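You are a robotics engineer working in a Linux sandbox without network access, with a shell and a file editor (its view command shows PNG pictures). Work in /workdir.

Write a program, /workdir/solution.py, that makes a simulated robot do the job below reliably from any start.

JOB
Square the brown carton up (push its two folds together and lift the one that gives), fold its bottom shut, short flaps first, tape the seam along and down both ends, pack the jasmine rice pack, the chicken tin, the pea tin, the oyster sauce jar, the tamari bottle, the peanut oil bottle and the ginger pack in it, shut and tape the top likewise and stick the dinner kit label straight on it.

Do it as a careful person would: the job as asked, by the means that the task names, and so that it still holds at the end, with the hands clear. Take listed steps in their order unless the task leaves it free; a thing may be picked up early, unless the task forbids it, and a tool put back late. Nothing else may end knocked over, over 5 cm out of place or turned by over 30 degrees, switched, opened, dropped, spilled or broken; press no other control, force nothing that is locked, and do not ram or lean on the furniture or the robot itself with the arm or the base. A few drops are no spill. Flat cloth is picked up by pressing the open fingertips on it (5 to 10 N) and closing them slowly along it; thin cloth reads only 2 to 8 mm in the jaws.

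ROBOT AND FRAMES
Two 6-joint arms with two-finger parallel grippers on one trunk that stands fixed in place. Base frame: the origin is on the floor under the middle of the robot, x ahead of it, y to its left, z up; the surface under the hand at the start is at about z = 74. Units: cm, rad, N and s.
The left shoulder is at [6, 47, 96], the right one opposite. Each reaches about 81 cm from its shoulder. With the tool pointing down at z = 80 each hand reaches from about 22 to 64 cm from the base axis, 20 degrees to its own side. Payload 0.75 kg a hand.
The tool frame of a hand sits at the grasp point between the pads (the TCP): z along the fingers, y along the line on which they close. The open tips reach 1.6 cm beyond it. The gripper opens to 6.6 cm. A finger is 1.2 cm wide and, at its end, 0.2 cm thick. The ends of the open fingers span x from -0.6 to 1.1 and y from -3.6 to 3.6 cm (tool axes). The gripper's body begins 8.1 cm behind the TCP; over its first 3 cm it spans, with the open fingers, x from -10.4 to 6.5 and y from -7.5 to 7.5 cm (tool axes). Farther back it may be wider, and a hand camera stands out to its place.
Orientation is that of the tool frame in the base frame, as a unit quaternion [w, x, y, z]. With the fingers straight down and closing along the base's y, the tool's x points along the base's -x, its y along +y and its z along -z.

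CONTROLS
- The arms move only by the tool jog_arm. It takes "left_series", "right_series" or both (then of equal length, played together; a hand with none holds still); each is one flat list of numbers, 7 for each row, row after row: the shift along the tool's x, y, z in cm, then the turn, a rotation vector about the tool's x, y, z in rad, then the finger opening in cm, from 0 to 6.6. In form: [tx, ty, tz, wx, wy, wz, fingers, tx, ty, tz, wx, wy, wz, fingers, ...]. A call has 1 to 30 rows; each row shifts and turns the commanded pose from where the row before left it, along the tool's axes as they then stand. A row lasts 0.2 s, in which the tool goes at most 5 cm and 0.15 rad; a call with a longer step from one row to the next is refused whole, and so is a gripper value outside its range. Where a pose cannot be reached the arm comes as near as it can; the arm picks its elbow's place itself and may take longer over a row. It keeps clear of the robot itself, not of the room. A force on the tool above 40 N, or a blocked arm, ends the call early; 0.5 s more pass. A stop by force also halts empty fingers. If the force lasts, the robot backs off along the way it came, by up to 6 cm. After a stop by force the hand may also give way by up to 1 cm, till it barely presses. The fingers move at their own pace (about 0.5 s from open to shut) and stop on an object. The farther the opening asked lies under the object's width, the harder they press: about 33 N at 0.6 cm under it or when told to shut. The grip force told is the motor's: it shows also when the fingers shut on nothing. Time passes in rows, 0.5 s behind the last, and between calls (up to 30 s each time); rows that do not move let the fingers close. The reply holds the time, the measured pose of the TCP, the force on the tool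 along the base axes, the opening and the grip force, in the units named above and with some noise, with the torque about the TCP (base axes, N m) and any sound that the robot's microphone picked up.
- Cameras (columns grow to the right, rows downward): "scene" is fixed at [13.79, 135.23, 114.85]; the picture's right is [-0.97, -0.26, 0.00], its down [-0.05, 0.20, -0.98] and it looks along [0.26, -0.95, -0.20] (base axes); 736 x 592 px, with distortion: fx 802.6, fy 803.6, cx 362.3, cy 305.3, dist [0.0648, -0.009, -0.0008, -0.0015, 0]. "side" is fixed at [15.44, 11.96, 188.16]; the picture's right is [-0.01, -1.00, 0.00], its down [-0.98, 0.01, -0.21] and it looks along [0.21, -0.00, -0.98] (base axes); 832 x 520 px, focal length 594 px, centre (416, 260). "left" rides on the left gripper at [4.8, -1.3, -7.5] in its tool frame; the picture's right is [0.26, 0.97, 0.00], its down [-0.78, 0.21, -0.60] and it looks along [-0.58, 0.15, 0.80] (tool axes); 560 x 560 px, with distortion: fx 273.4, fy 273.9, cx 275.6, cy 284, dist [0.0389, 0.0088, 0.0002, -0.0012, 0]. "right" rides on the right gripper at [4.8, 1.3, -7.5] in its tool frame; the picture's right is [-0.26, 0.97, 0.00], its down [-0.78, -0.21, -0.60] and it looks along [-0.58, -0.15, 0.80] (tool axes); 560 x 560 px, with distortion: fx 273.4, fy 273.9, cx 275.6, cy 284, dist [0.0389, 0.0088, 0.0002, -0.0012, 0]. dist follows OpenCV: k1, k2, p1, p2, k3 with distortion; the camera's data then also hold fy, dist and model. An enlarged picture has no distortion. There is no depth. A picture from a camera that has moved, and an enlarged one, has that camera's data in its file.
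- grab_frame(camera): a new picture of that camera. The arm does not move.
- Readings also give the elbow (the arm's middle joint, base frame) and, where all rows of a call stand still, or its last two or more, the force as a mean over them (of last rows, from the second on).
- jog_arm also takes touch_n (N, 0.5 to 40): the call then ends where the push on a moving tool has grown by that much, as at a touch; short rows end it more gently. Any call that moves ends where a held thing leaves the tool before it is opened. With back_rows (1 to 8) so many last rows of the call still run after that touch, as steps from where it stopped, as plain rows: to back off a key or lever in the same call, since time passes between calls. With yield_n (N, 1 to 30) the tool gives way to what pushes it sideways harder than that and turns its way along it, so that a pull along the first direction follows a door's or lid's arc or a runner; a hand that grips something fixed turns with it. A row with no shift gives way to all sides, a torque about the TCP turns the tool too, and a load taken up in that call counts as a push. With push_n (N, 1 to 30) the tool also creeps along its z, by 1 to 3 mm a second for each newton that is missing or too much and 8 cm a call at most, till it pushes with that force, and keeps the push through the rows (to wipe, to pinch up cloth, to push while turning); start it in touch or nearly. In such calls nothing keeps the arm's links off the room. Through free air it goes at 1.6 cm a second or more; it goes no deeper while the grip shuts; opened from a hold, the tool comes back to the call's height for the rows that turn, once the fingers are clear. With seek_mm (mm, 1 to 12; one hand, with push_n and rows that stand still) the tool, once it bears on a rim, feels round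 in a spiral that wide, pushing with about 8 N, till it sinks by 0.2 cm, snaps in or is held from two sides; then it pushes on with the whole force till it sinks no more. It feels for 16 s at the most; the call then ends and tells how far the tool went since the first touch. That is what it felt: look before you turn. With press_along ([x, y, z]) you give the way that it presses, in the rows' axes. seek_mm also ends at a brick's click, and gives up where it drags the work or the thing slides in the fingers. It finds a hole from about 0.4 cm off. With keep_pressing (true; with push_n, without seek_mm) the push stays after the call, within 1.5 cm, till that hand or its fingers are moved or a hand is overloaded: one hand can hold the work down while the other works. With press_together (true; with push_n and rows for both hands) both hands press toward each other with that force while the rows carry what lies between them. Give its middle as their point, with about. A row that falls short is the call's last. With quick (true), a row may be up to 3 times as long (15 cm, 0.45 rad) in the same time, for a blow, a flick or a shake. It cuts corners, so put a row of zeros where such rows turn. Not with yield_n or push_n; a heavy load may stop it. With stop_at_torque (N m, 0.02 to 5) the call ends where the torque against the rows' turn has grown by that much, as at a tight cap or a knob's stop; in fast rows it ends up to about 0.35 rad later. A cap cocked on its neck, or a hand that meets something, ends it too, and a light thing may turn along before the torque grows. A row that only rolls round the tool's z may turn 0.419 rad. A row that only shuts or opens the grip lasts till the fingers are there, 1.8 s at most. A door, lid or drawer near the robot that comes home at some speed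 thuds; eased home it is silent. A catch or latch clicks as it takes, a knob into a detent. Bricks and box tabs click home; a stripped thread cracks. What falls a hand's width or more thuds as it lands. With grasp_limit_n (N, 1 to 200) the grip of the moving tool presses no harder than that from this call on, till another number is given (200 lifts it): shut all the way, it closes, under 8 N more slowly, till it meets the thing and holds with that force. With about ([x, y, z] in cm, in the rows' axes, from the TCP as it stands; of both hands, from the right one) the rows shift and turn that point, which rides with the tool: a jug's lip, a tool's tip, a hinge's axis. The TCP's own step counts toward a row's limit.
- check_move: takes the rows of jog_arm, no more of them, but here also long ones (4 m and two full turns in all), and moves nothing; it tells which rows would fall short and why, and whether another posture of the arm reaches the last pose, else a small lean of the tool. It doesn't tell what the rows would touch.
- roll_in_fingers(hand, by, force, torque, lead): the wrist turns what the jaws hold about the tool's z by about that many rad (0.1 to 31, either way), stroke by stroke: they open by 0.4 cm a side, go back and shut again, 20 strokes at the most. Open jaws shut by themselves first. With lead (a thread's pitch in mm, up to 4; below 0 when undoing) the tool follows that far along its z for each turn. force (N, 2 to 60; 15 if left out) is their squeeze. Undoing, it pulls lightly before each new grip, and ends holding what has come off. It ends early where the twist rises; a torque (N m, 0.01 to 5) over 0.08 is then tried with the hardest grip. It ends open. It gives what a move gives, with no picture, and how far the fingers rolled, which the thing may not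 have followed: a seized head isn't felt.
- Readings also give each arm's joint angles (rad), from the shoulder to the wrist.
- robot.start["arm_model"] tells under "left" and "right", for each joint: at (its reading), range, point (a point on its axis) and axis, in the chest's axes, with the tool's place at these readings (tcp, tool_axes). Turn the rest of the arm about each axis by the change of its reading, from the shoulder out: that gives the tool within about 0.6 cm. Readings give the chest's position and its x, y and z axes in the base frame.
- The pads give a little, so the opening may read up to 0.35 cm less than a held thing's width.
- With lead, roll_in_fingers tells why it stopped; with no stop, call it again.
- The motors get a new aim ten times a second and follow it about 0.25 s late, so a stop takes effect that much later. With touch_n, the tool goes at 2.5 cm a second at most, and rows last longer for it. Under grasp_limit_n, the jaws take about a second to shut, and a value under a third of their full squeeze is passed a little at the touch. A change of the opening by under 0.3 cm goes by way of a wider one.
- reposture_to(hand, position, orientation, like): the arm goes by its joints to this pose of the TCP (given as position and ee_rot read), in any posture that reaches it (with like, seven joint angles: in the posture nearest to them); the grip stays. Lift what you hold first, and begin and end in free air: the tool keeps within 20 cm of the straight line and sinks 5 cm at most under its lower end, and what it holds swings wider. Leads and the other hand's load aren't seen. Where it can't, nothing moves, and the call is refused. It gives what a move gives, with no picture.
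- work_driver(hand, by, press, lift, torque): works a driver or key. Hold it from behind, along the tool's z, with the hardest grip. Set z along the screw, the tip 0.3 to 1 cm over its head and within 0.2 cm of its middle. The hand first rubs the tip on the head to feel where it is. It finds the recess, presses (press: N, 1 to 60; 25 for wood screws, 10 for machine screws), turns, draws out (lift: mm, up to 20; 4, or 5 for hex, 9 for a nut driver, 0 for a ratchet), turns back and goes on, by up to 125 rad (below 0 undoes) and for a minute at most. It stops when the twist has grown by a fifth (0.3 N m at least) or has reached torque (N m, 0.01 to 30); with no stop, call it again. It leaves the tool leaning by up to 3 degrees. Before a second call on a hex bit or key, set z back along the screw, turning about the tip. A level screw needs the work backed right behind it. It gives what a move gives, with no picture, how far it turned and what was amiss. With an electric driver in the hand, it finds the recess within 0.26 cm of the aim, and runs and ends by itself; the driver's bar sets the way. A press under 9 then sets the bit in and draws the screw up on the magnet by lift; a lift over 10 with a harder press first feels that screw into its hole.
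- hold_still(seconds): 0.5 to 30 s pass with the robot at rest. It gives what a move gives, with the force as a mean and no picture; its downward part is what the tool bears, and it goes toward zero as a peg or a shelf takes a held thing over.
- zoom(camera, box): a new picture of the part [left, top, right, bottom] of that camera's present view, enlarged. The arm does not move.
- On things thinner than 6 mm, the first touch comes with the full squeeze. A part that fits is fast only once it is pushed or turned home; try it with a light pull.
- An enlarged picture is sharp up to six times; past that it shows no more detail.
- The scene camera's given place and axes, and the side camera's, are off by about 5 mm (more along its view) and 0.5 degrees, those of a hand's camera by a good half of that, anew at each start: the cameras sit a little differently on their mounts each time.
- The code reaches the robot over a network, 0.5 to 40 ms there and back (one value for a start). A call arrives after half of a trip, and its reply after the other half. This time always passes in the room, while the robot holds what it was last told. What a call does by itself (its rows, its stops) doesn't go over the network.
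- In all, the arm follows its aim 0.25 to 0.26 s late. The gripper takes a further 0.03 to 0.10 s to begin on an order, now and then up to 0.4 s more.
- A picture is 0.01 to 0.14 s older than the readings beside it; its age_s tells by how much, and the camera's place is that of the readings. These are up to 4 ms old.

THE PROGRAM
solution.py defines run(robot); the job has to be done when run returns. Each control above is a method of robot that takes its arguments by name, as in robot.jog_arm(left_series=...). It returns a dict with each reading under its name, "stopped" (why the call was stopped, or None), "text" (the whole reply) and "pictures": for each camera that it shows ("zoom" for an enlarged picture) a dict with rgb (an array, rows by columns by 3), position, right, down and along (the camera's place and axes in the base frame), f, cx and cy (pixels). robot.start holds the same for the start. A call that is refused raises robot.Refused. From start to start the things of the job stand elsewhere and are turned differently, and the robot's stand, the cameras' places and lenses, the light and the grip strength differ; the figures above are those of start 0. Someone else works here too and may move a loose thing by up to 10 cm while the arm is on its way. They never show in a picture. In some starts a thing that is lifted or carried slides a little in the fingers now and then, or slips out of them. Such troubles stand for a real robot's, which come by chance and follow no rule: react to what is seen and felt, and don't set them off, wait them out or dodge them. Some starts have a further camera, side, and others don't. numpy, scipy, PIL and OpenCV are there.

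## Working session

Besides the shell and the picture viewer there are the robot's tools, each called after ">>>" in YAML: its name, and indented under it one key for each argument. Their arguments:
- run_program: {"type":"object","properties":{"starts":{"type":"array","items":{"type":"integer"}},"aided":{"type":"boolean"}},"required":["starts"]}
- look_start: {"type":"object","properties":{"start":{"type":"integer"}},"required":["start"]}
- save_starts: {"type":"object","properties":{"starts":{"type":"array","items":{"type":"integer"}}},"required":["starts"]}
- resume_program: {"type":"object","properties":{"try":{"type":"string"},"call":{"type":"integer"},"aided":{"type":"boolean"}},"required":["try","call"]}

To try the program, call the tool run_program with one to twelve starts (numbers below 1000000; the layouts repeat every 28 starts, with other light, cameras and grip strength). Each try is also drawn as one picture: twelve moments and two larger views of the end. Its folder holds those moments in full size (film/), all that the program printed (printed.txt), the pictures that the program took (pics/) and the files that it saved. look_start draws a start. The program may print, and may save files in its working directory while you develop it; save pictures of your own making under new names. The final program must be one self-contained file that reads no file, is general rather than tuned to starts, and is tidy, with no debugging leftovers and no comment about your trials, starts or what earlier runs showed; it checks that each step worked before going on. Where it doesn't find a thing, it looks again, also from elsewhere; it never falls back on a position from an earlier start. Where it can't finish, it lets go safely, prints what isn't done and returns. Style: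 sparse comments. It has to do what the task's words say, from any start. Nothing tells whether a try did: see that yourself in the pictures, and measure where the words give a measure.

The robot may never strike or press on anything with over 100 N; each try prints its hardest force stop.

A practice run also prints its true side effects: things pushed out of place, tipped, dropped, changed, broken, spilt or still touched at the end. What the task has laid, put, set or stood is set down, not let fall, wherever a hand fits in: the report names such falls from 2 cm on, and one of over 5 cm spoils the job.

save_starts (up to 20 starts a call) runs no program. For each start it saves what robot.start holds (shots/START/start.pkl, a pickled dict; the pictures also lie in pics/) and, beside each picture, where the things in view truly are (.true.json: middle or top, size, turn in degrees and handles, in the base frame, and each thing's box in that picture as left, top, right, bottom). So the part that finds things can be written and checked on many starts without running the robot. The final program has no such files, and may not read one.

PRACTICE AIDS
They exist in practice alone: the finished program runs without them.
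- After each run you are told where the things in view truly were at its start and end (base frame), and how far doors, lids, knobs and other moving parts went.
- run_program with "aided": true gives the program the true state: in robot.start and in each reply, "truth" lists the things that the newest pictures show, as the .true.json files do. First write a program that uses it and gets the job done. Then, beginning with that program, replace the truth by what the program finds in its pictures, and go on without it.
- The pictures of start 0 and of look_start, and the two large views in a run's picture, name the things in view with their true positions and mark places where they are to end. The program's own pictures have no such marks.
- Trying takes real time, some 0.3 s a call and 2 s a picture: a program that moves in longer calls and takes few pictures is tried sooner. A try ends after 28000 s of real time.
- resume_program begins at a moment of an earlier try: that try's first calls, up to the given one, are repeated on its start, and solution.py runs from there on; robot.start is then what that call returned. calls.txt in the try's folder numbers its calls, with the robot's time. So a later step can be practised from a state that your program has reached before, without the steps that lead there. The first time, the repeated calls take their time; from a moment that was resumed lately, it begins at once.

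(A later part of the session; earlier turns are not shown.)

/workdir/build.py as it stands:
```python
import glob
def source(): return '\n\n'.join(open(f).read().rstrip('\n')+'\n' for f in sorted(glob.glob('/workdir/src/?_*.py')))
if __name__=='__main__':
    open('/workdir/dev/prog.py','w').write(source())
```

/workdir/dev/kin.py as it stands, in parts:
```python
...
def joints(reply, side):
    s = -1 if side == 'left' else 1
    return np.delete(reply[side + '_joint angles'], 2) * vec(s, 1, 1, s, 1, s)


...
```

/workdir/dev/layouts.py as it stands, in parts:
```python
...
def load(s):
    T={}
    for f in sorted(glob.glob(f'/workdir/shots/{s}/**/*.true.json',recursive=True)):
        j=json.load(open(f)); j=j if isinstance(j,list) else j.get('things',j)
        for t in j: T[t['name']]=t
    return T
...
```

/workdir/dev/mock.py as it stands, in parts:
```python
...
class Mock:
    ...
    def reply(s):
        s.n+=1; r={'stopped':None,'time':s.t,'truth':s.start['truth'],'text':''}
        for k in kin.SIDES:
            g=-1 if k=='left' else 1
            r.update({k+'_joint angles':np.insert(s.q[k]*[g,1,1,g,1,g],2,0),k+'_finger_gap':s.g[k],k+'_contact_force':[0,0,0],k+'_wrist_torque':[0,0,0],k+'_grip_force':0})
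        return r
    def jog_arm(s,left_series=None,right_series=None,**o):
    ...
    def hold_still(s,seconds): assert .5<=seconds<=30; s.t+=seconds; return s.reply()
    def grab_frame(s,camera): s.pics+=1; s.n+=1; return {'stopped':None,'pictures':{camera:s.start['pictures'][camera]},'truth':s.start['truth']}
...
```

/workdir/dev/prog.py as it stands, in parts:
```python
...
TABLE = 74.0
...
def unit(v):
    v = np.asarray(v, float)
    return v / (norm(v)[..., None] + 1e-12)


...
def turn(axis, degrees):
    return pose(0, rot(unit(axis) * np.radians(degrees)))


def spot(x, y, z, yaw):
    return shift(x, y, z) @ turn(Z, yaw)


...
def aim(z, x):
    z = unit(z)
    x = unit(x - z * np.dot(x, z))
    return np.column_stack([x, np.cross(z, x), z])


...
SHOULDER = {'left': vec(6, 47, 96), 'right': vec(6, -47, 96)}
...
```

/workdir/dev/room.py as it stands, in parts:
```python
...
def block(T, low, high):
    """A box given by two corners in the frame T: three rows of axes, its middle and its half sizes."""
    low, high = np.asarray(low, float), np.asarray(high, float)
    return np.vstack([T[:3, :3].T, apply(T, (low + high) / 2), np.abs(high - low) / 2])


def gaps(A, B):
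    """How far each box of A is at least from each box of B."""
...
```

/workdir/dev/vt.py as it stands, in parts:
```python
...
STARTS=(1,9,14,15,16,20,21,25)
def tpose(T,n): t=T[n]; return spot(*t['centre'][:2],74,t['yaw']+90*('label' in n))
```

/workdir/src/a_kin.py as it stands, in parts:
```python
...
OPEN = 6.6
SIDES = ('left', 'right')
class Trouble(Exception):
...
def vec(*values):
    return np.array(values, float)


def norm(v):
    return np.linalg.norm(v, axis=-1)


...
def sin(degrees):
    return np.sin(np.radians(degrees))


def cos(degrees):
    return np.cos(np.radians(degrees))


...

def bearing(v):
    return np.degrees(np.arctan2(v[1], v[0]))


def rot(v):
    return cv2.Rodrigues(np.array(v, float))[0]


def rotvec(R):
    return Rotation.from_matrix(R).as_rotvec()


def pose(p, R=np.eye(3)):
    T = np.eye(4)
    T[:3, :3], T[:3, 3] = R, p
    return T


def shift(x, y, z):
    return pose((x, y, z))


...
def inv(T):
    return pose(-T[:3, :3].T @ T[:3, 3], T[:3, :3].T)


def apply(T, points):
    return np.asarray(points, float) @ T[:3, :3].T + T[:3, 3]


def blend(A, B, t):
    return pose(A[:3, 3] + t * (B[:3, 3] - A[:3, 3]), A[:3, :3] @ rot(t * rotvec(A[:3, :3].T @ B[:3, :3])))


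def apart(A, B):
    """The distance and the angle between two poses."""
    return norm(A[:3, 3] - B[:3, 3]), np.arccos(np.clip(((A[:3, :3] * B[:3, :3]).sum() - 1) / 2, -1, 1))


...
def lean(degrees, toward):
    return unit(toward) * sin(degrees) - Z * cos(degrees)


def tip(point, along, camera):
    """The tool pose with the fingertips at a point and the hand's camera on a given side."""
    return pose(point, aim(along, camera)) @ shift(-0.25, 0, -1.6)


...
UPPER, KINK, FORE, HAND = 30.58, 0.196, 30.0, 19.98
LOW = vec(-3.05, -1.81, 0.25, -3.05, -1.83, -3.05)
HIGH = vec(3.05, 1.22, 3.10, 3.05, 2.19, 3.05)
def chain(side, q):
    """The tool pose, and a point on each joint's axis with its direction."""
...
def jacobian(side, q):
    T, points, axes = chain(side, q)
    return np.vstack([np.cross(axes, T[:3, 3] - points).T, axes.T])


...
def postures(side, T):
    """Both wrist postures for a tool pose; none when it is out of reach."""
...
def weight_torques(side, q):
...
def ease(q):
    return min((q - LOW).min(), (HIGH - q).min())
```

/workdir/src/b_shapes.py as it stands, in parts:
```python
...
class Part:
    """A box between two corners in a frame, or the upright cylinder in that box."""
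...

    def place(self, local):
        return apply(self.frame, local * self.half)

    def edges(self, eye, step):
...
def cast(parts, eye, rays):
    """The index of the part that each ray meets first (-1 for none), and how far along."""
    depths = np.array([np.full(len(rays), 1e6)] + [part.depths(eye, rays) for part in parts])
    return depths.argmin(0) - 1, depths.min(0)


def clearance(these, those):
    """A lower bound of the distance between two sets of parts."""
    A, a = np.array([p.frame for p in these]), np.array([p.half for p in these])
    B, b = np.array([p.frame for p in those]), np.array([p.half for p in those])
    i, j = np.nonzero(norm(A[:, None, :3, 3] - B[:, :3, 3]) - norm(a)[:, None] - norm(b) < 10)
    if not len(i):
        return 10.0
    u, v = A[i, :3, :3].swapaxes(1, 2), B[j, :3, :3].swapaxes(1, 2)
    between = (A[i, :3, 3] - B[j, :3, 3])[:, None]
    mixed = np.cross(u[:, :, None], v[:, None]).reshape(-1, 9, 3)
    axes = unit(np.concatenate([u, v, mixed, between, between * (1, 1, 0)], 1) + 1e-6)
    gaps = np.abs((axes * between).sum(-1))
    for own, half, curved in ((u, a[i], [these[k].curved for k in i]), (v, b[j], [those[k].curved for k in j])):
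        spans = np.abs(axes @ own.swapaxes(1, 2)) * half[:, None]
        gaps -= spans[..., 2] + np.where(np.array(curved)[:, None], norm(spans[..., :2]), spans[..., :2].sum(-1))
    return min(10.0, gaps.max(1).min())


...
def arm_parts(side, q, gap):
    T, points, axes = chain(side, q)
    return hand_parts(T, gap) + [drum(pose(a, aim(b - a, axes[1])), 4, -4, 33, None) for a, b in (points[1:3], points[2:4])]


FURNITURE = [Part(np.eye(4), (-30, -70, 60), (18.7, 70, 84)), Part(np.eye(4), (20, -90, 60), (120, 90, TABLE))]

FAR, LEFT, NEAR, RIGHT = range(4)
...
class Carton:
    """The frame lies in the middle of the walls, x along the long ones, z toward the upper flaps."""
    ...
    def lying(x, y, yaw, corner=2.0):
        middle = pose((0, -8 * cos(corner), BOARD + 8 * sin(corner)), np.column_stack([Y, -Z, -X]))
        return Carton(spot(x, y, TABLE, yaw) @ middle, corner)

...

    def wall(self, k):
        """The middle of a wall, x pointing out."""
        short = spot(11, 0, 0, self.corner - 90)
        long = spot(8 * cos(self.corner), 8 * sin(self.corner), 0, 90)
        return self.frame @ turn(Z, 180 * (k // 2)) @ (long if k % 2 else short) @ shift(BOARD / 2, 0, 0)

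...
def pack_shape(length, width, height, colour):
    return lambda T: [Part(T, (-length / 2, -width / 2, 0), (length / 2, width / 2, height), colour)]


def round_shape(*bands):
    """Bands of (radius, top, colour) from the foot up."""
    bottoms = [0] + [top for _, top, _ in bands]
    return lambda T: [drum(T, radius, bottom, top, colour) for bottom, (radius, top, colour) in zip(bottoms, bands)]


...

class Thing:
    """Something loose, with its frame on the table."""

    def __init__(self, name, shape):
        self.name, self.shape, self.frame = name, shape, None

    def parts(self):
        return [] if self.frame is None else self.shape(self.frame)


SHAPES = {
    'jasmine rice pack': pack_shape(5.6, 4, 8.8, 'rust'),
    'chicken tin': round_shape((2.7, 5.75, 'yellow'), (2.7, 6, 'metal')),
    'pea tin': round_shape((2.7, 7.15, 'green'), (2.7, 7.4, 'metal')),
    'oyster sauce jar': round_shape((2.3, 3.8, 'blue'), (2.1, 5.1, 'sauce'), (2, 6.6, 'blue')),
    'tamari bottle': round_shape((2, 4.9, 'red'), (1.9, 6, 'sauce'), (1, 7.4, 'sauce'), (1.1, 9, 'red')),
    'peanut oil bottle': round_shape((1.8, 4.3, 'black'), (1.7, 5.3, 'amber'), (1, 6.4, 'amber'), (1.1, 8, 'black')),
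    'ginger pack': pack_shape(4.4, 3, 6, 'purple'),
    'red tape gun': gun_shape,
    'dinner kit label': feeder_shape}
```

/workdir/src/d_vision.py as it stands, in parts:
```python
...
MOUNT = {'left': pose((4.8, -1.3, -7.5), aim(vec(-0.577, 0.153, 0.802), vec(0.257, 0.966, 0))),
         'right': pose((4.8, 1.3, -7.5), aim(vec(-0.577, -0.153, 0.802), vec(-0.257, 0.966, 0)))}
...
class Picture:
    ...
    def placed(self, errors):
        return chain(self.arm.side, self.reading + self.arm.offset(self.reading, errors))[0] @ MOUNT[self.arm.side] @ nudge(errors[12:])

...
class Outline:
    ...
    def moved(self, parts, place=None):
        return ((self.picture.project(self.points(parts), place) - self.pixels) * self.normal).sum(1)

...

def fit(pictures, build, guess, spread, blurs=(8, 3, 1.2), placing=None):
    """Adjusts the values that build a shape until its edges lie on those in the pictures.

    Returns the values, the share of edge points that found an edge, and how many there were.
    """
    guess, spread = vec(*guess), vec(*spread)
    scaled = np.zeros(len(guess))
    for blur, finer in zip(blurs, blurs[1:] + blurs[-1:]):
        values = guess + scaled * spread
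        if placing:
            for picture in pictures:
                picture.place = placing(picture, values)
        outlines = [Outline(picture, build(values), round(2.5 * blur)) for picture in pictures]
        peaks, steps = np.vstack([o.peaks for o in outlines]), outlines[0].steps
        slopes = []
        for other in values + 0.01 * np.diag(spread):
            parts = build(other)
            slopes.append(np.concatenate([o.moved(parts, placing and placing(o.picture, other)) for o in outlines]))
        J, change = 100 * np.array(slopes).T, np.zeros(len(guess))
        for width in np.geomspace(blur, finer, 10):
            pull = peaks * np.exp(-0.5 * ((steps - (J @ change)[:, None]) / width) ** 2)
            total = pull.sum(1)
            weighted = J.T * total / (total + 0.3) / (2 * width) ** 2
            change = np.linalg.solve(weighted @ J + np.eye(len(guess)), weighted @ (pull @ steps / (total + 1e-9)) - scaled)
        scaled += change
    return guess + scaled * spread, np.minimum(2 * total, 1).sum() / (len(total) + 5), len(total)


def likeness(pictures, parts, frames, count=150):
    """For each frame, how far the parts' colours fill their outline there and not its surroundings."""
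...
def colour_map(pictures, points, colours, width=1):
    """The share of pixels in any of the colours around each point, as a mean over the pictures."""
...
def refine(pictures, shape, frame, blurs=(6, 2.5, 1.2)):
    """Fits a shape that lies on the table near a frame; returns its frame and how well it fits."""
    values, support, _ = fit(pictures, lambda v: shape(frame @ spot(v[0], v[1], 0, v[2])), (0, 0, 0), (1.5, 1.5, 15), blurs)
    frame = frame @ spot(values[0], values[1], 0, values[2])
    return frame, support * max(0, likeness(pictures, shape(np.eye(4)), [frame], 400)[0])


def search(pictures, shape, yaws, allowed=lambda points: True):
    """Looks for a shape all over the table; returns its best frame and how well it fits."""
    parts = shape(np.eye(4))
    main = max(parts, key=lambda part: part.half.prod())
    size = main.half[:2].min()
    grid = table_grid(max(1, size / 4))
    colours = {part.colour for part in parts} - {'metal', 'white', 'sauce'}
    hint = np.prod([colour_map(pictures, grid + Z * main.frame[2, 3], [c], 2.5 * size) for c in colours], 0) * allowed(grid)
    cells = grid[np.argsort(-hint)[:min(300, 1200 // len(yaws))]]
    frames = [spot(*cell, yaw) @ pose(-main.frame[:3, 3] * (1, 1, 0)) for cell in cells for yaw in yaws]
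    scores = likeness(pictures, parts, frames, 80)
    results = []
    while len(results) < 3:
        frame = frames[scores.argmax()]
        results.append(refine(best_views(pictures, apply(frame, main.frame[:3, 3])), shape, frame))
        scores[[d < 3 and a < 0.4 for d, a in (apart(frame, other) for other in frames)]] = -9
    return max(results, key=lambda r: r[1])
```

View /workdir/start0/pics/000_side.png

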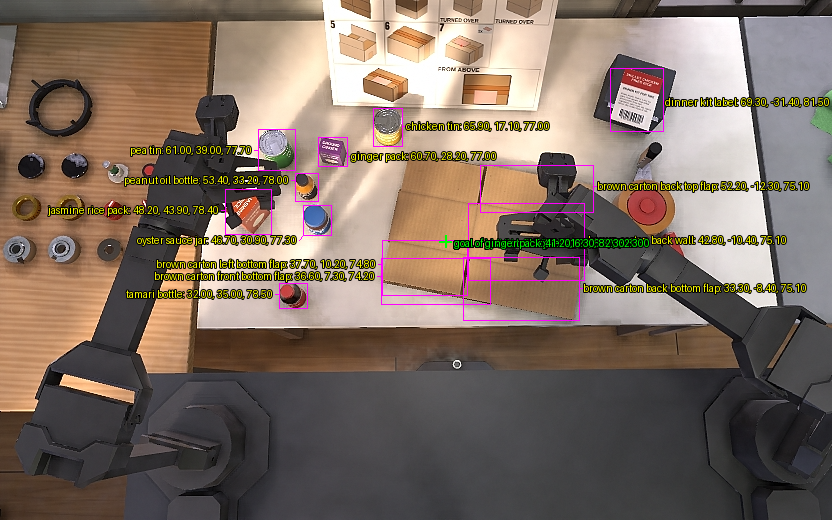

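```bash
cd /workdir; cat > src/c_motion.py <<'EOF'
# ---- Motion ----

# How far each joint yields to the arm's weight, to its friction and to a load.
DROOP = vec(0, 2.7, 2, 5, 4, 0) / 1000
DRAG = vec(4, 16, 10, 5, 6, 5) / 1000
GIVE = vec(5, 8, 6, 40, 40, 55) / 1000
RAISE = vec(0, -1, 0, 0, 0, 0)


class Arm:
    def __init__(self, hands, side):
        self.hands, self.side, self.sign = hands, side, 1 if side == 'left' else -1
        self.errors, self.grip = np.zeros(18), OPEN
        self.carry()
        self.read(hands.robot.start)
        self.resync()
        self.home = self.solve(tip((34, 42 * self.sign, 106), lean(15, X), -X))

    def read(self, reply):
        s = -self.sign
        self.reading = np.delete(reply[self.side + '_joint angles'], 2) * (s, 1, 1, s, 1, s)
        self.gap = reply[self.side + '_finger_gap']

    def carry(self, thing=None, weight=0.0):
        self.held, self.weight = thing, weight
        self.hold = inv(self.goal) @ thing.frame if thing else np.eye(4)
        self.load = [part.moved(inv(self.goal)) for part in thing.parts()] if thing else []

    def offset(self, q, errors=None):
        """How far the joints truly are from their readings."""
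        errors = self.errors if errors is None else errors
        return np.radians(errors[:6] + errors[6:12] * weight_torques(self.side, q))

    def support(self, q):
        """What the command needs on top of a posture to bear the arm and its load."""
        up, lever = Z * self.weight / 100, chain(self.side, q)[0][:3, :3] @ self.load[0].frame[:3, 3] if self.load else 0 * Z
        return GIVE * (jacobian(self.side, q).T @ np.r_[up, np.cross(lever, up)]) - DROOP * weight_torques(self.side, q)

    def resync(self):
        self.sent = chain(self.side, self.reading + self.support(self.reading))[0]
        self.q = self.reading + self.offset(self.reading)
        self.drag, self.trim = np.zeros((2, 6))

    @property
    def goal(self):
        return chain(self.side, self.q)[0]

    @property
    def at(self):
        return chain(self.side, self.reading + self.offset(self.reading))[0]

    @property
    def lag(self):
        return self.at[:3, 3] - self.goal[:3, 3]

    def parts(self, q):
        T = chain(self.side, q)[0]
        return arm_parts(self.side, q, max(self.gap, self.grip)) + [part.moved(T) for part in self.load]

    def solve(self, T, like=np.zeros(6)):
        options = [q for q in postures(self.side, T) if ease(q - self.offset(q)) > 0]
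        require(options, f'the {self.side} hand cannot reach {T[:3, 3].round()}')
        return min(options, key=lambda q: np.abs(q - like).sum())

    def room(self, way, q):
        """How near the joints come to their ends along a list of poses, begun in a posture."""
        least = ease(q - self.offset(q))
        for A, B in zip(way, way[1:]):
            count = int(max(np.array(apart(A, B)) / (4, 0.2))) + 1
            for t in np.arange(1, count + 1) / count:
                before, q = q, min(postures(self.side, blend(A, B, t)), key=lambda p: np.abs(p - q).sum(), default=None)
                if q is None or np.abs(q - before).max() > 0.8:
                    return -1
                least = min(least, ease(q - self.offset(q)))
        return least

    def entry(self, way):
        """The room along a list of poses and the posture to begin it in."""
        rated = [(self.room(way, q), q) for q in postures(self.side, way[0])]
        return max(rated, key=lambda r: min(r[0], 0.3) - np.abs(r[1] - self.q).sum() / 100, default=(-1, None))

    def row(self, q):
        self.drag = np.clip(self.drag + (q - self.q) / 0.008, -1, 1)
        self.trim = self.trim * np.exp(-norm(q - self.q) / 0.5)
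        self.q = q
        step = inv(self.sent) @ chain(self.side, q - self.offset(q) + self.support(q) + DRAG * self.drag + self.trim)[0]
        slide, spin = step[:3, 3], rotvec(step[:3, :3])
        slide, spin = slide / max(1, norm(slide) / 4.99), spin / max(1, norm(spin) / 0.149)
        self.sent = self.sent @ pose(slide, rot(spin))
        return [float(v) for v in (*slide, *spin, self.grip)]

    def move(self, *way, **options):
        self.hands.move({self: way}, **options)

    def slide(self, *offset, **options):
        self.move(shift(*offset) @ self.goal, **options)

    def back(self, distance, **options):
        self.move(self.goal @ shift(0, 0, -distance), **options)

    def fingers(self, gap):
        self.grip = min(gap, OPEN)
        self.hands.play({self: [self.q]})

    def settle(self, within=0.15, tries=2):
        """Trims the command until the hand reads where it was sent."""
        for _ in range(tries):
            if norm(self.lag) > within:
                self.trim = np.clip(self.trim + 0.8 * (self.q - self.reading - self.offset(self.reading)), -0.04, 0.04)
                self.hands.play({self: [self.q]})

    def track(self, corners):
        """The rows of a way by the joints."""
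        rows = []
        for a, b in zip(corners, corners[1:]):
            way = [chain(self.side, q)[0] for q in np.linspace(a, b, 9)]
            count = max(np.abs(b - a).max() / 0.2, 8 * (np.array([apart(*pair) for pair in zip(way, way[1:])]) / (4.2, 0.13)).max())
            rows += list(np.linspace(a, b, int(count) + 2)[1:])
        return rows

    def detours(self, end):
        middle = (self.q + end) / 2
        yield []
        for height in (0.12, 0.25, 0.45):
            yield [middle + height * RAISE]
            yield [self.q + height * RAISE, end + height * RAISE]
        for height in (0, 0.2, 0.4):
            yield [self.q + height * RAISE, self.home, end + height * RAISE]
        rng = np.random.default_rng(0)
        for _ in range(150):
            yield [q + RAISE * rng.uniform(0, 0.3) + rng.normal(0, spread, 6) * (0.5, 0.3, 0.5, 1, 1, 1)
                   for q, spread in ((self.q, 0.15), (middle, 0.6), (end, 0.15))]

    def travel(self, end):
        """Goes to a posture round what is in the way; the berth narrows only toward the two ends."""
        obstacles = self.hands.obstacles(self)
        first, last = (clearances(self.parts(q), obstacles) for q in (self.q, end))
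        best, chosen = -1.5, None
        for vias in self.detours(end):
            if any(ease(q) < min(0.1, ease(self.q), ease(end)) for q in vias):
                continue
            track = self.track([self.q, *vias, end])
            spare = 0
            for k, q in enumerate(track):
                berth = np.minimum(3, np.minimum(first + 0.7 * k, last + 0.7 * (len(track) - k - 2)))
                spare = min(spare, (clearances(self.parts(q), obstacles) - berth).min())
                if spare <= best:
                    break
            else:
                best, chosen = spare, track
                if best > -0.1:
                    break
        require(chosen, f'the {self.side} hand finds no free way')
        self.hands.play({self: chosen})

    def reach(self, *way):
        """Travels to the first of some poses, in a posture from which the rest can be followed."""
        room, q = self.entry(way)
        require(room > 0, f'the {self.side} hand cannot work at {way[-1][:3, 3].round()}')
        self.travel(q)

    def park(self):
        self.grip = self.grip if self.held else OPEN
        if np.abs(self.q - self.home).max() > 0.01:
            self.travel(self.home)


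class Hands:
    def __init__(self, robot):
        self.robot, self.heard = robot, ''
        self.left, self.right = self.arms = [Arm(self, side) for side in SIDES]

    def other(self, arm):
        return self.arms[arm is self.left]

    def obstacles(self, arm):
        return FURNITURE + self.other(arm).parts(self.other(arm).q)

    def note(self, reply):
        self.heard += str(reply.get('heard', ''))
        for arm in self.arms:
            arm.read(reply)
        return reply['stopped'] or next((key for key in reply if 'out of reach' in key), None)

    def wait(self, seconds):
        self.note(self.robot.hold_still(seconds=seconds))

    def play(self, tracks):
        """Sends joint tracks of equal length."""
        for first in range(0, len(next(iter(tracks.values()))), 30):
            series = {arm.side + '_series': [v for q in track[first:first + 30] for v in arm.row(q)] for arm, track in tracks.items()}
            stop = self.note(self.robot.jog_arm(**series))
            for arm in tracks:
                if stop:
                    arm.resync()
                elif np.abs(arm.q - arm.reading).max() > 1.5:
                    arm.q = arm.solve(arm.goal, arm.reading)
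                if arm.held:
                    arm.held.frame = arm.goal @ arm.hold
            require(not stop, stop)

    def move(self, ways, speed=18.0):
        """Moves one hand or both straight through their lists of poses, leg for leg."""
        legs = max(len(way) for way in ways.values())
        ways = {arm: [arm.goal, *way] + [way[-1]] * (legs - len(way)) for arm, way in ways.items()}
        pace = vec(0.2 * speed, min(0.12, 0.02 * speed))
        clock = np.cumsum([0] + [1e-3 + max((apart(*way[k:k + 2]) / pace).max() for way in ways.values()) for k in range(legs)])
        moments = np.interp(np.linspace(0, clock[-1], int(clock[-1]) + 2)[1:], clock, np.arange(legs + 1)) - 1e-9
        tracks = {arm: [arm.q] for arm in ways}
        for (arm, way), s in itertools.product(ways.items(), moments):
            tracks[arm].append(arm.solve(blend(way[int(s)], way[int(s) + 1], s % 1), tracks[arm][-1]))
            require(np.abs(tracks[arm][-1] - tracks[arm][-2]).max() < 2, f'the {arm.side} wrist is at its end')
        self.play({arm: track[1:] for arm, track in tracks.items()})

    def both(self, way, speed=18.0):
        """Moves each hand through the poses that a function gives for its side, 1 or -1."""
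        self.move({arm: way(arm.sign) for arm in self.arms}, speed)
EOF
python3 - <<'EOF'
import re
p='/workdir/src/a_kin.py'; s=open(p).read()
s=s.replace("""    pass

""","""    pass


def require(condition, complaint):
    if not condition:
        raise Trouble(complaint)

""",1)
s=s.replace("LOW = vec(-3.05, -1.81, 0.25,","LOW = vec(-3.05, -1.81, 0.45,")
s=s.replace("def bearing(v):","def heading(degrees):\n    return vec(cos(degrees), sin(degrees), 0)\n\n\ndef bearing(v):")
open(p,'w').write(s)
p='/workdir/src/b_shapes.py'; s=open(p).read()
s=s.replace("""    def place(self, local):
        return apply(self.frame, local * self.half)
""","""    def moved(self, T):
        return Part(T @ self.frame, -self.half, self.half, self.colour, self.curved)
""")
s=s.replace('''def clearance(these, those):
    """A lower bound of the distance between two sets of parts."""
''','''def clearances(these, those):
    """Lower bounds of the distances from a set of parts to each of some others."""
    least = np.full(len(those), 6.0)
    if not these or not those:
        return least
''')
s=s.replace("norm(b) < 10)\n    if not len(i):\n        return 10.0","norm(b) < 6)\n    if not len(i):\n        return least")
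s=s.replace("    return min(10.0, gaps.max(1).min())\n","    np.minimum.at(least, j, gaps.max(1))\n    return least\n\n\ndef clearance(these, those):\n    return clearances(these, those).min(initial=6)\n")
open(p,'w').write(s)
EOF
cat dev/vt.py dev/t1.py dev/t4.py; python3 -c "
import sys; sys.path.insert(0,'dev')
import layouts,json
T=layouts.load(0)
for k in ('brown carton','brown carton back top flap','pea tin','dinner kit label'): print(json.dumps(T[k]))
print(list(T))"; grep -h heard runs/053*/log.txt | head -5
```

```text
"""offline vision test helpers"""
import sys,pickle,time,os; sys.path[:0]=['/workdir','/workdir/dev']
import build; open('/workdir/dev/prog.py','w').write(build.source())
from prog import *
np.set_printoptions(precision=2,suppress=True,linewidth=200)
class A:
    gap=6.6
    def __init__(s,side): s.side=side; s.errors=np.zeros(18)
    def offset(s,q,e): return np.radians(e[:6]+e[6:12]*weight_torques(s.side,q))
def survey(s,errors=None):
    D,T=pickle.load(open(f'/workdir/data/survey{s}.pkl','rb')); arms={k:A(k) for k in SIDES}; P=[]
    if errors is not None: arms['left'].errors,arms['right'].errors=errors[:18],errors[18:36]
    for k,d,q in D:
        arms[k].reading=q[k]; o=SIDES[k=='left']; P.append(Picture(d,arms[k],arm_parts(o,q[o],6.6)))
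    return P,T
def draw(p,parts,im=None,col=(0,255,0)):
    im=p.rgb.copy() if im is None else im
    for u in Outline(p,parts,2).pixels: im[tuple(np.clip(np.rint(u[::-1]).astype(int),0,559))]=col
    return im
def crop(p,im,at,size,out=240):
    u=p.project(np.array(at)); r=max(10,p.focal[0]*size/norm(at-p.place[:3,3])); M=np.array([[out/2/r,0,out/2-u[0]*out/2/r],[0,out/2/r,out/2-u[1]*out/2/r]])
    return cv2.warpAffine(im,M,(out,out),flags=cv2.INTER_LINEAR)
def sheet(ims,cols,f='/workdir/v/a.jpg'):
    ims=ims+[ims[0]*0]*(-len(ims)%cols); cv2.imwrite(f,np.vstack([np.hstack(ims[i:i+cols]) for i in range(0,len(ims),cols)])[...,::-1],[1,92])
STARTS=(1,9,14,15,16,20,21,25)
def tpose(T,n): t=T[n]; return spot(*t['centre'][:2],74,t['yaw']+90*('label' in n))
from vt import *
SP=[1,1,1,2,2,4]+[1e-3,.1,.2,.5,.5,1e-3]+[.3]*6; out={}; ims=[]
for s in STARTS:
    P,T=survey(s); t=T['brown carton']; tr=vec(*t['centre'][:2],t['yaw']+90); t0=time.time(); P=[p for i,p in enumerate(P) if i>6 and i!=14]
    v,sup,n=fit(P,lambda v:Carton.lying(*v[36:]).parts(),[0]*36+list(tr+[1,-1,3]),SP*2+[3,3,5],(16,8,4,2,1.2),lambda p,v:p.placed(v[:18] if p.arm.side=='left' else v[18:36]))
    print(s,v[36:]-tr,round(sup,2),n,'%.1fs'%(time.time()-t0),v[:6],v[18:24],v[12:18]); out[s]=v
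    if s in(1,16): ims+=[cv2.addWeighted(draw(p,Carton.lying(*v[36:]).parts()),1.3,np.dstack([1-p.clear]*3)*np.uint8([60,0,0]),1,0) for p in(P[1],P[9],P[11])]
pickle.dump(out,open('/workdir/data/cal.pkl','wb')); sheet(ims,3)
from vt import *
C=pickle.load(open('/workdir/data/cal.pkl','rb')); ims=[]
for s in STARTS:
    P,T=survey(s); t=T['brown carton']; t0=time.time()
    F,q=search(P[:7],lambda T:[Part(T,(-13.5,-27,0),(13.5,11,1),'brown')],range(-45,46,10)); o=f"{s} flat {F[:2,3]-t['centre'][:2]} {bearing(F[:3,0])-t['yaw']-90:.0f} q{q:.2f}"
    P,T=survey(s,C[s]); G=spot(*t['centre'][:2],0,t['yaw']+90)@inv(spot(*C[s][36:38],0,C[s][38]))
    for n in SHAPES:
        F,q=search(P,SHAPES[n],range(0,180,30) if 'pack' in n else range(-180,180,15) if n[0] in 'rd' else [0]); F=G@F; E=tpose(T,n)
        o+=f" |{n[:3]} {F[0,3]-E[0,3]:.1f},{F[1,3]-E[1,3]:.1f}"+(f" {wrap(bearing(F[:3,0])-bearing(E[:3,0]),180 if 'pack' in n else 360):.0f}d" if 'pack' in n or n[0] in 'rd' else '')+f" q{q:.2f}"
    print(o,'%.0fs'%(time.time()-t0))
    g=np.stack(np.meshgrid(np.arange(90,12,-1/3),np.arange(70,-70,-1/3),[74.],indexing='ij'),-1)[:,:,0]; S=[]
    for p in P: u=p.project(g); S.append(np.where(p.pick(p.clear,u)[...,None]>0,p.pick(p.rgb,u)/p.white*190,np.nan))
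    im=np.nan_to_num(np.nanmedian(S,0)).clip(0,255).astype(np.uint8); im[::30,::3]=im[::3,::30]=(0,0,255); cv2.putText(im,str(s),(3,20),0,.7,(255,255,0),2); ims.append(im)
sheet(ims,4)
{"name": "brown carton", "centre": [46.1, 5.3, 74.2], "size": [22.0, 11.1, 0.4], "yaw": -102.0, "tilt": 0, "foot_top_z": [74.0, 74.3]}
{"name": "brown carton back top flap", "centre": [52.2, -12.3, 75.1], "handles": [[55.3, -13.0, 75.1]], "moves": "turns", "axis": [0.21, 0.98, 0.0], "pivot": [48.2, -11.5, 75.1], "now": 0.0, "shut_open": [90.0, 0.0], "box": [480, 165, 593, 212]}
{"name": "pea tin", "centre": [61.0, 39.0, 77.7], "size": [5.4, 5.4, 7.4], "yaw": -65.0, "tilt": 0, "foot_top_z": [74.0, 81.4], "box": [258, 129, 295, 170]}
{"name": "dinner kit label", "centre": [69.3, -31.4, 81.5], "size": [7.6, 11.4, 0.0], "yaw": -110.0, "tilt": 0, "foot_top_z": [81.4, 81.6], "box": [610, 68, 663, 131]}
['brown carton', 'jasmine rice pack', 'brown carton inside', 'chicken tin', 'pea tin', 'oyster sauce jar', 'tamari bottle', 'peanut oil bottle', 'ginger pack', 'dinner kit label', 'brown carton back bottom flap', 'brown carton right bottom flap', 'brown carton back wall', 'brown carton front bottom flap', 'brown carton left bottom flap', 'brown carton back top flap']
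   -- call 324 {'heard': 'rip'}
   -- call 329 {'heard': 'rip'}
   -- call 330 {'heard': 'rip'}
   -- call 332 {'heard': 'rip, rip'}
   -- call 335 {'heard': 'rip, rip'}
```

```bash
cd /workdir; python3 - <<'EOF'
p='/workdir/src/b_shapes.py'; s=open(p).read()
a=s.index("class Thing:"); 
s=s[:a]+'''SHAPES = {
    'jasmine rice pack': pack_shape(5.6, 4, 8.8, 'rust'),
    'chicken tin': round_shape((2.7, 5.75, 'yellow'), (2.7, 6, 'metal')),
    'pea tin': round_shape((2.7, 7.15, 'green'), (2.7, 7.4, 'metal')),
    'oyster sauce jar': round_shape((2.3, 3.8, 'blue'), (2.1, 5.1, 'sauce'), (2, 6.6, 'blue')),
    'tamari bottle': round_shape((2, 4.9, 'red'), (1.9, 6, 'sauce'), (1, 7.4, 'sauce'), (1.1, 9, 'red')),
    'peanut oil bottle': round_shape((1.8, 4.3, 'black'), (1.7, 5.3, 'amber'), (1, 6.4, 'amber'), (1.1, 8, 'black')),
    'ginger pack': pack_shape(4.4, 3, 6, 'purple'),
    'tape gun': gun_shape,
    'label feeder': feeder_shape}


class Thing:
    """Something loose, with its frame under its foot."""

    def __init__(self, name):
        self.name, self.frame = name, None
        head = self.shape(np.eye(4))[-1]
        self.height, self.head = head.frame[2, 3] + head.half[2], 2 * head.half[:2]
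        self.round = all(part.curved for part in self.shape(np.eye(4)))
        self.yaws = [0] if self.round else range(0, 180, 30) if 'pack' in name else range(0, 360, 15)

    def shape(self, frame):
        return SHAPES[self.name](frame)

    def parts(self):
        return [] if self.frame is None else self.shape(self.frame)
'''
s=s.replace("""FURNITURE = [Part(np.eye(4), (-30, -70, 60), (18.7, 70, 84)), Part(np.eye(4), (20, -90, 60), (120, 90, TABLE))]
""","""def block(low, high):
    return Part(np.eye(4), low, high)


FURNITURE = [block((-30, -70, 60), (18.7, 70, 84)), block((20, -120, 60), (120, 120, TABLE))]
OUTSKIRTS = [block((65, -120, TABLE), (120, 120, 110))] + [block((15, 58 * s, TABLE), (65, 120 * s, 88)) for s in (-1, 1)]
""")
s=s.replace('''    def wall(self, k):''','''    @property
    def yaw(self):
        return bearing(self.frame[:3, 0])

    @property
    def bed(self):
        """The spot on the table under the lowest wall while the carton lies."""
        return spot(*self.wall(LEFT)[:2, 3], TABLE, self.yaw - 90)

    def wall(self, k):''')
open(p,'w').write(s)
p='/workdir/src/d_vision.py'; s=open(p).read()
s=s.replace("[c], 2.5 * size) for c in colours], 0)","[c], 2.5 * size) + 0.05 for c in colours], 0)")
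open(p,'w').write(s)
EOF
cat > src/e_cell.py <<'EOF'
# ---- Looking ----

# Likely sizes of the joints' offsets, of their give under weight and of the camera mount's errors.
ERROR_SPREAD = [1, 1, 1, 2, 2, 4] + [1e-3, 0.1, 0.2, 0.5, 0.5, 1e-3] + [0.3] * 6
OVERVIEW = (((40, 36, 120), (62, 34)), ((24, 38, 116), (34, 36)), ((30, 20, 118), (42, 14)), ((42, 22, 114), (64, 14)))
FOUND = 0.1


def gaze(arm, eye, target, camera):
    return pose(eye, aim(target - eye, camera) @ rot(0.25 * Y)) @ pose(-MOUNT[arm.side][:3, 3])


def step_at(profile):
    """The index at which a profile rises from low to high."""
    return np.argmin(np.cumsum(profile - np.mean(np.quantile(profile, (0.03, 0.8)))))


class Cell(Hands):
    """The robot with what it knows of the table."""

    def __init__(self, robot):
        super().__init__(robot)
        *self.groceries, self.gun, self.feeder = self.things = [Thing(name) for name in SHAPES]
        self.carton, self.unseen = None, [block((20, -70, TABLE), (90, 70, 86))]
        self.front, self.edge = 18, 66

    def loose(self, *without):
        return [part for thing in self.things + [self.carton] if thing and thing not in without for part in thing.parts()]

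    def obstacles(self, arm):
        return super().obstacles(arm) + OUTSKIRTS + self.unseen + self.loose(arm.held)

    def picture(self, arm):
        self.wait(0.5)
        other = self.other(arm)
        data = self.robot.grab_frame(camera=arm.side)['pictures'][arm.side]
        return Picture(data, arm, arm_parts(other.side, other.q, other.gap))

    def viewpoints(self, arm, target, distances):
        for azimuth, tilt, roll, distance in itertools.product(range(0, 360, 30), (8, 25, 40, 55), range(10, 360, 45), distances):
            T = gaze(arm, target - distance * lean(tilt, heading(azimuth)), target, heading(roll))
            for q in postures(arm.side, T)[:1]:
                if ease(q) > 0.2 and q[4] > 0.35 and abs(q[3]) < 1.4 and abs(q[5]) < 2.2 and abs(q[0]) < 1.4:
                    yield q

    def look(self, arm, points, distances=(28, 36, 44), unlike=(), screen=()):
        """Takes a picture from where the points are well seen past a screen, and from a new side."""
        def merit(q):
            place = chain(arm.side, q)[0] @ MOUNT[arm.side]
            eye, (x, y, z) = place[:3, 3], apply(inv(place), points).T
            seen = (np.abs(x) < 0.9 * z) & (np.abs(y + 0.4 * z) < 0.5 * z) & (cast(hiding, eye, unit(points - eye))[1] > norm(points - eye))
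            novelty = min([0.6] + [norm(unit(eye - target) - unit(p.place[:3, 3] - target)) for p in unlike])
            return seen.mean() + novelty - 0.04 * np.abs(q - arm.q).sum() - 0.004 * norm(eye - target)

        target, obstacles = points.mean(0), self.obstacles(arm)
        hiding = self.other(arm).parts(self.other(arm).q) + list(screen)
        arm.grip = arm.grip if arm.held else OPEN
        for q in sorted(self.viewpoints(arm, target, distances), key=merit, reverse=True):
            if clearance(arm.parts(q), obstacles) > 3:
                arm.travel(q)
                return self.picture(arm)
        raise Trouble(f'the {arm.side} hand gets no view of {target.round()}')

    def overview(self, arm):
        pictures = []
        for eye, (x, y) in OVERVIEW:
            eye = vec(*eye) * (1, arm.sign, 1)
            arm.travel(arm.solve(gaze(arm, eye, vec(x, y * arm.sign, TABLE), SHOULDER[arm.side] - eye)))
            pictures.append(self.picture(arm))
        arm.park()
        return pictures

    def tour(self, arm, target):
        """Pictures of a place from postures that differ as much as they can."""
        obstacles = self.obstacles(arm)
        options = np.array([q for q in self.viewpoints(arm, target, (36, 46)) if clearance(arm.parts(q), obstacles) > 3])
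        require(len(options), f'the {arm.side} hand gets no view of the carton')
        chosen, pictures = [arm.q], []
        for _ in range(7):
            chosen.append(options[np.min([norm((options - q) * (2, 1.5, 1.5, 1, 1, 0.7)) for q in chosen], 0).argmax()])
        for q in sorted(chosen[1:], key=lambda q: q[5]):
            arm.travel(q)
            pictures.append(self.picture(arm))
        arm.park()
        return pictures

    def calibrate(self):
        """Finds the flat carton, and the arms' errors from the way it looks from many postures."""
        def errors(arm, values):
            return values[:18] if arm is self.left else values[18:36]

        pictures = self.overview(self.left) + self.overview(self.right)
        bed, _ = search(pictures, lambda T: [Part(T, (-13.5, -27, 0), (13.5, 11, 1), 'brown')], range(-55, 56, 10))
        for arm in self.arms:
            pictures += self.tour(arm, apply(bed, (0, -8, 0)))
        values, support, _ = fit(pictures, lambda v: Carton.lying(*v[36:]).parts(), [0] * 36 + [*bed[:2, 3], bearing(bed[:3, 0])],
                                 2 * ERROR_SPREAD + [3, 3, 5], (16, 8, 4, 2, 1.2), lambda p, v: p.placed(errors(p.arm, v)))
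        require(support > 0.6, 'the flat carton is not clearly seen')
        self.carton = Carton.lying(*values[36:])
        for arm in self.arms:
            arm.q = arm.q - arm.offset(arm.q) + arm.offset(arm.q, errors(arm, values))
            arm.errors = errors(arm, values)
        for picture in pictures:
            picture.place = picture.placed(picture.arm.errors)
        return pictures

    def find_edges(self, pictures):
        xs, ys = np.arange(17, 45, 0.5), np.arange(70, 15, -0.5)
        rows = np.array([[(x, y, TABLE) for y in range(-44, 30, 2)] for x in xs])
        columns = np.array([[(x, y, TABLE) for x in range(33, 70)] for y in ys])
        self.front, self.edge = (line[step_at(np.quantile(colour_map(pictures, grid, ['white'], 0), 0.7, 1))]
                                 for line, grid in ((xs, rows), (ys, columns)))

    def locate(self, thing, pictures):
        def allowed(points):
            return (points[:, 0] > self.front) & (points[:, 1] < self.edge + 1)

        frame, quality = search(pictures, thing.shape, thing.yaws, allowed)
        if quality > FOUND:
            thing.frame = frame
        return quality > FOUND

    def find(self, thing, arms, pictures=()):
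        """Looks for a thing where it last was, then all over the table."""
        pictures = list(pictures)
        places = [vec(x, y, TABLE + 3) for y in (48, 25, 0, -25, -45) for x in (62, 38)][::1 if thing in self.groceries else -1]
        for place in ([] if thing.frame is None else 2 * [thing.frame[:3, 3] + 3 * Z]) + 2 * places:
            arm = min(arms, key=lambda arm: norm(SHOULDER[arm.side] - place))
            if norm(SHOULDER[arm.side] - place) < 85:
                around = place + [9 * heading(a) for a in range(0, 360, 60)]
                pictures.append(self.look(arm, around, unlike=pictures, screen=self.carton.parts()))
                if len(pictures) > 1 and self.locate(thing, pictures):
                    return
        raise Trouble(f'the {thing.name} is not to be seen')

    def sight(self, thing, arm):
        """Checks a thing's place from where the hand is; returns how far off it was."""
        before = thing.frame
        frame, quality = refine([self.picture(arm)], thing.shape, before, (12, 5, 2))
        if quality > FOUND:
            thing.frame = frame
        else:
            self.find(thing, [arm])
        return np.dot(apart(before, thing.frame), (1, 0 if thing.round else 5)) + 9 * (quality <= FOUND)

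    def measure(self, arm, corner=2, flaps=6):
        """Measures the carton anew, given how far its corners and upper flaps may have turned."""
        def changed(v):
            if abs(carton.frame[2, 2]) < 0.5:
                return Carton.lying(*carton.bed[:2, 3] + v[:2], carton.yaw - 90 + v[2], carton.corner + v[3])
            return Carton(shift(*v[:2], 0) @ carton.frame @ turn(Z, v[2]), carton.corner + v[3], carton.upper + v[4:], carton.lower)

        carton, pictures, guess = self.carton, [], np.zeros(8)
        for _ in range(3):
            points = np.array([part.frame[:3, 3] for part in changed(guess).parts()])
            pictures.append(self.look(arm, points.mean(0) + 1.4 * (points - points.mean(0)), (34, 42, 50), pictures))
            if len(pictures) > 1:
                shifts = [vec(x, y, a, *guess[3:]) for x in range(-12, 13, 2) for y in range(-12, 13, 2) for a in range(-30, 31, 10)]
                parts = [part.moved(inv(carton.frame)) for part in carton.parts()]
                guess = shifts[likeness(pictures, parts, [changed(v).frame for v in shifts], 300).argmax()]
            values, support, _ = fit(pictures, lambda v: changed(v).parts(), guess, [2, 2, 6, corner] + 4 * [flaps], (14, 7, 3, 1.5))
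            if support > 0.5:
                vars(carton).update(vars(changed(values)))
                return
        raise Trouble('the carton does not look as it should')


def survey(cell):
    cell.play({arm: arm.track([arm.q, arm.q + 0.12 * RAISE]) [:1] for arm in cell.arms})
    for arm in cell.arms:
        arm.park()
    pictures = cell.calibrate()
    cell.find_edges(pictures)
    for thing in cell.things:
        if not cell.locate(thing, pictures):
            cell.find(thing, cell.arms, pictures)
    cell.unseen = []
EOF
sed -i '/cell.play({arm: arm.track/d' src/e_cell.py
cat > dev/t5.py <<'EOF'
from vt import *
C=pickle.load(open('/workdir/data/cal.pkl','rb'))
from mock import Mock
for s in STARTS:
    P,T=survey(s,C[s]); t=T['brown carton']; G=spot(*t['centre'][:2],0,t['yaw']+90)@inv(spot(*C[s][36:38],0,C[s][38])); t0=time.time()
    c=Cell(Mock(s)); c.find_edges(P); o=f'{s} front {c.front} edge {c.edge} gun {T["red tape gun"]["centre"][1]}'
    for th in c.things:
        n={'tape gun':'red tape gun','label feeder':'dinner kit label'}.get(th.name,th.name)
        F,q=search(P,th.shape,th.yaws,lambda p:(p[:,0]>c.front)&(p[:,1]<c.edge+1)); F=G@F; E=tpose(T,n)
        o+=f" |{n[:4]} {F[0,3]-E[0,3]:.1f},{F[1,3]-E[1,3]:.1f} q{q:.2f}"
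    print(o,'%.0fs'%(time.time()-t0))
EOF
cd dev; python3 t5.py
```

```text
1 front 26.0 edge 39.5 gun -46.3 |jasm 0.0,-0.2 q0.46 |chic 0.1,-0.2 q0.38 |pea  0.3,0.1 q0.37 |oyst 0.1,-0.1 q0.52 |tama 0.3,0.1 q0.59 |pean 0.3,0.3 q0.50 |ging 0.2,-0.1 q0.53 |red  -0.6,-0.0 q0.49 |dinn -0.5,0.2 q0.50 6s
9 front 26.0 edge 39.5 gun -49.7 |jasm 0.2,0.0 q0.42 |chic -0.0,0.0 q0.21 |pea  -0.3,0.0 q0.22 |oyst -0.0,0.1 q0.52 |tama -0.1,-0.1 q0.65 |pean -0.0,0.2 q0.44 |ging -0.1,-0.0 q0.62 |red  -0.7,0.1 q0.23 |dinn -13.2,56.2 q0.01 6s
14 front 31.5 edge 59.0 gun -23.7 |jasm 0.2,-0.1 q0.58 |chic -0.8,-0.0 q0.37 |pea  -0.4,-0.4 q0.37 |oyst -0.1,-0.3 q0.55 |tama 0.3,0.1 q0.59 |pean 0.2,-0.0 q0.39 |ging 0.1,0.0 q0.52 |red  -1.0,0.0 q0.49 |dinn -1.0,-0.0 q0.46 6s
15 front 26.0 edge 53.0 gun -33.5 |jasm -0.1,-0.0 q0.65 |chic -0.0,-0.1 q0.33 |pea  0.0,0.1 q0.31 |oyst 0.1,0.1 q0.57 |tama -0.0,0.1 q0.52 |pean 0.0,0.0 q0.58 |ging 0.2,-0.1 q0.43 |red  -0.2,0.0 q0.48 |dinn -0.0,0.2 q0.58 6s
16 front 21.0 edge 34.5 gun -51.7 |jasm -0.1,0.2 q0.65 |chic -0.3,-0.0 q0.33 |pea  -0.2,0.0 q0.36 |oyst -0.1,0.1 q0.65 |tama -0.2,-0.1 q0.68 |pean -0.4,0.0 q0.51 |ging -0.2,-0.1 q0.51 |red  -0.2,-0.0 q0.50 |dinn 0.1,0.4 q0.43 6s
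20 front 20.5 edge 53.5 gun -33.6 |jasm -0.0,-0.0 q0.58 |chic 0.0,-0.1 q0.38 |pea  0.0,-0.1 q0.46 |oyst 0.1,-0.1 q0.56 |tama 0.1,0.0 q0.61 |pean 0.0,-0.0 q0.39 |ging 0.2,-0.3 q0.39 |red  -0.4,-0.1 q0.55 |dinn -0.2,0.1 q0.43 6s
21 front 21.5 edge 54.0 gun -38.3 |jasm 0.1,-0.2 q0.50 |chic -0.3,-0.0 q0.37 |pea  -0.1,-0.2 q0.27 |oyst -0.1,-0.2 q0.53 |tama 0.1,-0.0 q0.57 |pean -0.0,-0.1 q0.48 |ging 0.1,-0.0 q0.55 |red  -0.5,0.2 q0.49 |dinn -0.4,0.1 q0.46 5s
25 front 25.5 edge 39.0 gun -48.6 |jasm 0.4,0.3 q0.45 |chic -0.2,-0.0 q0.38 |pea  0.0,-1.2 q0.35 |oyst 0.0,-0.2 q0.48 |tama 0.1,-0.4 q0.39 |pean 0.3,0.4 q0.26 |ging -0.0,-0.1 q0.38 |red  -0.6,-0.2 q0.25 |dinn -29.6,-2.5 q0.00 6s
```

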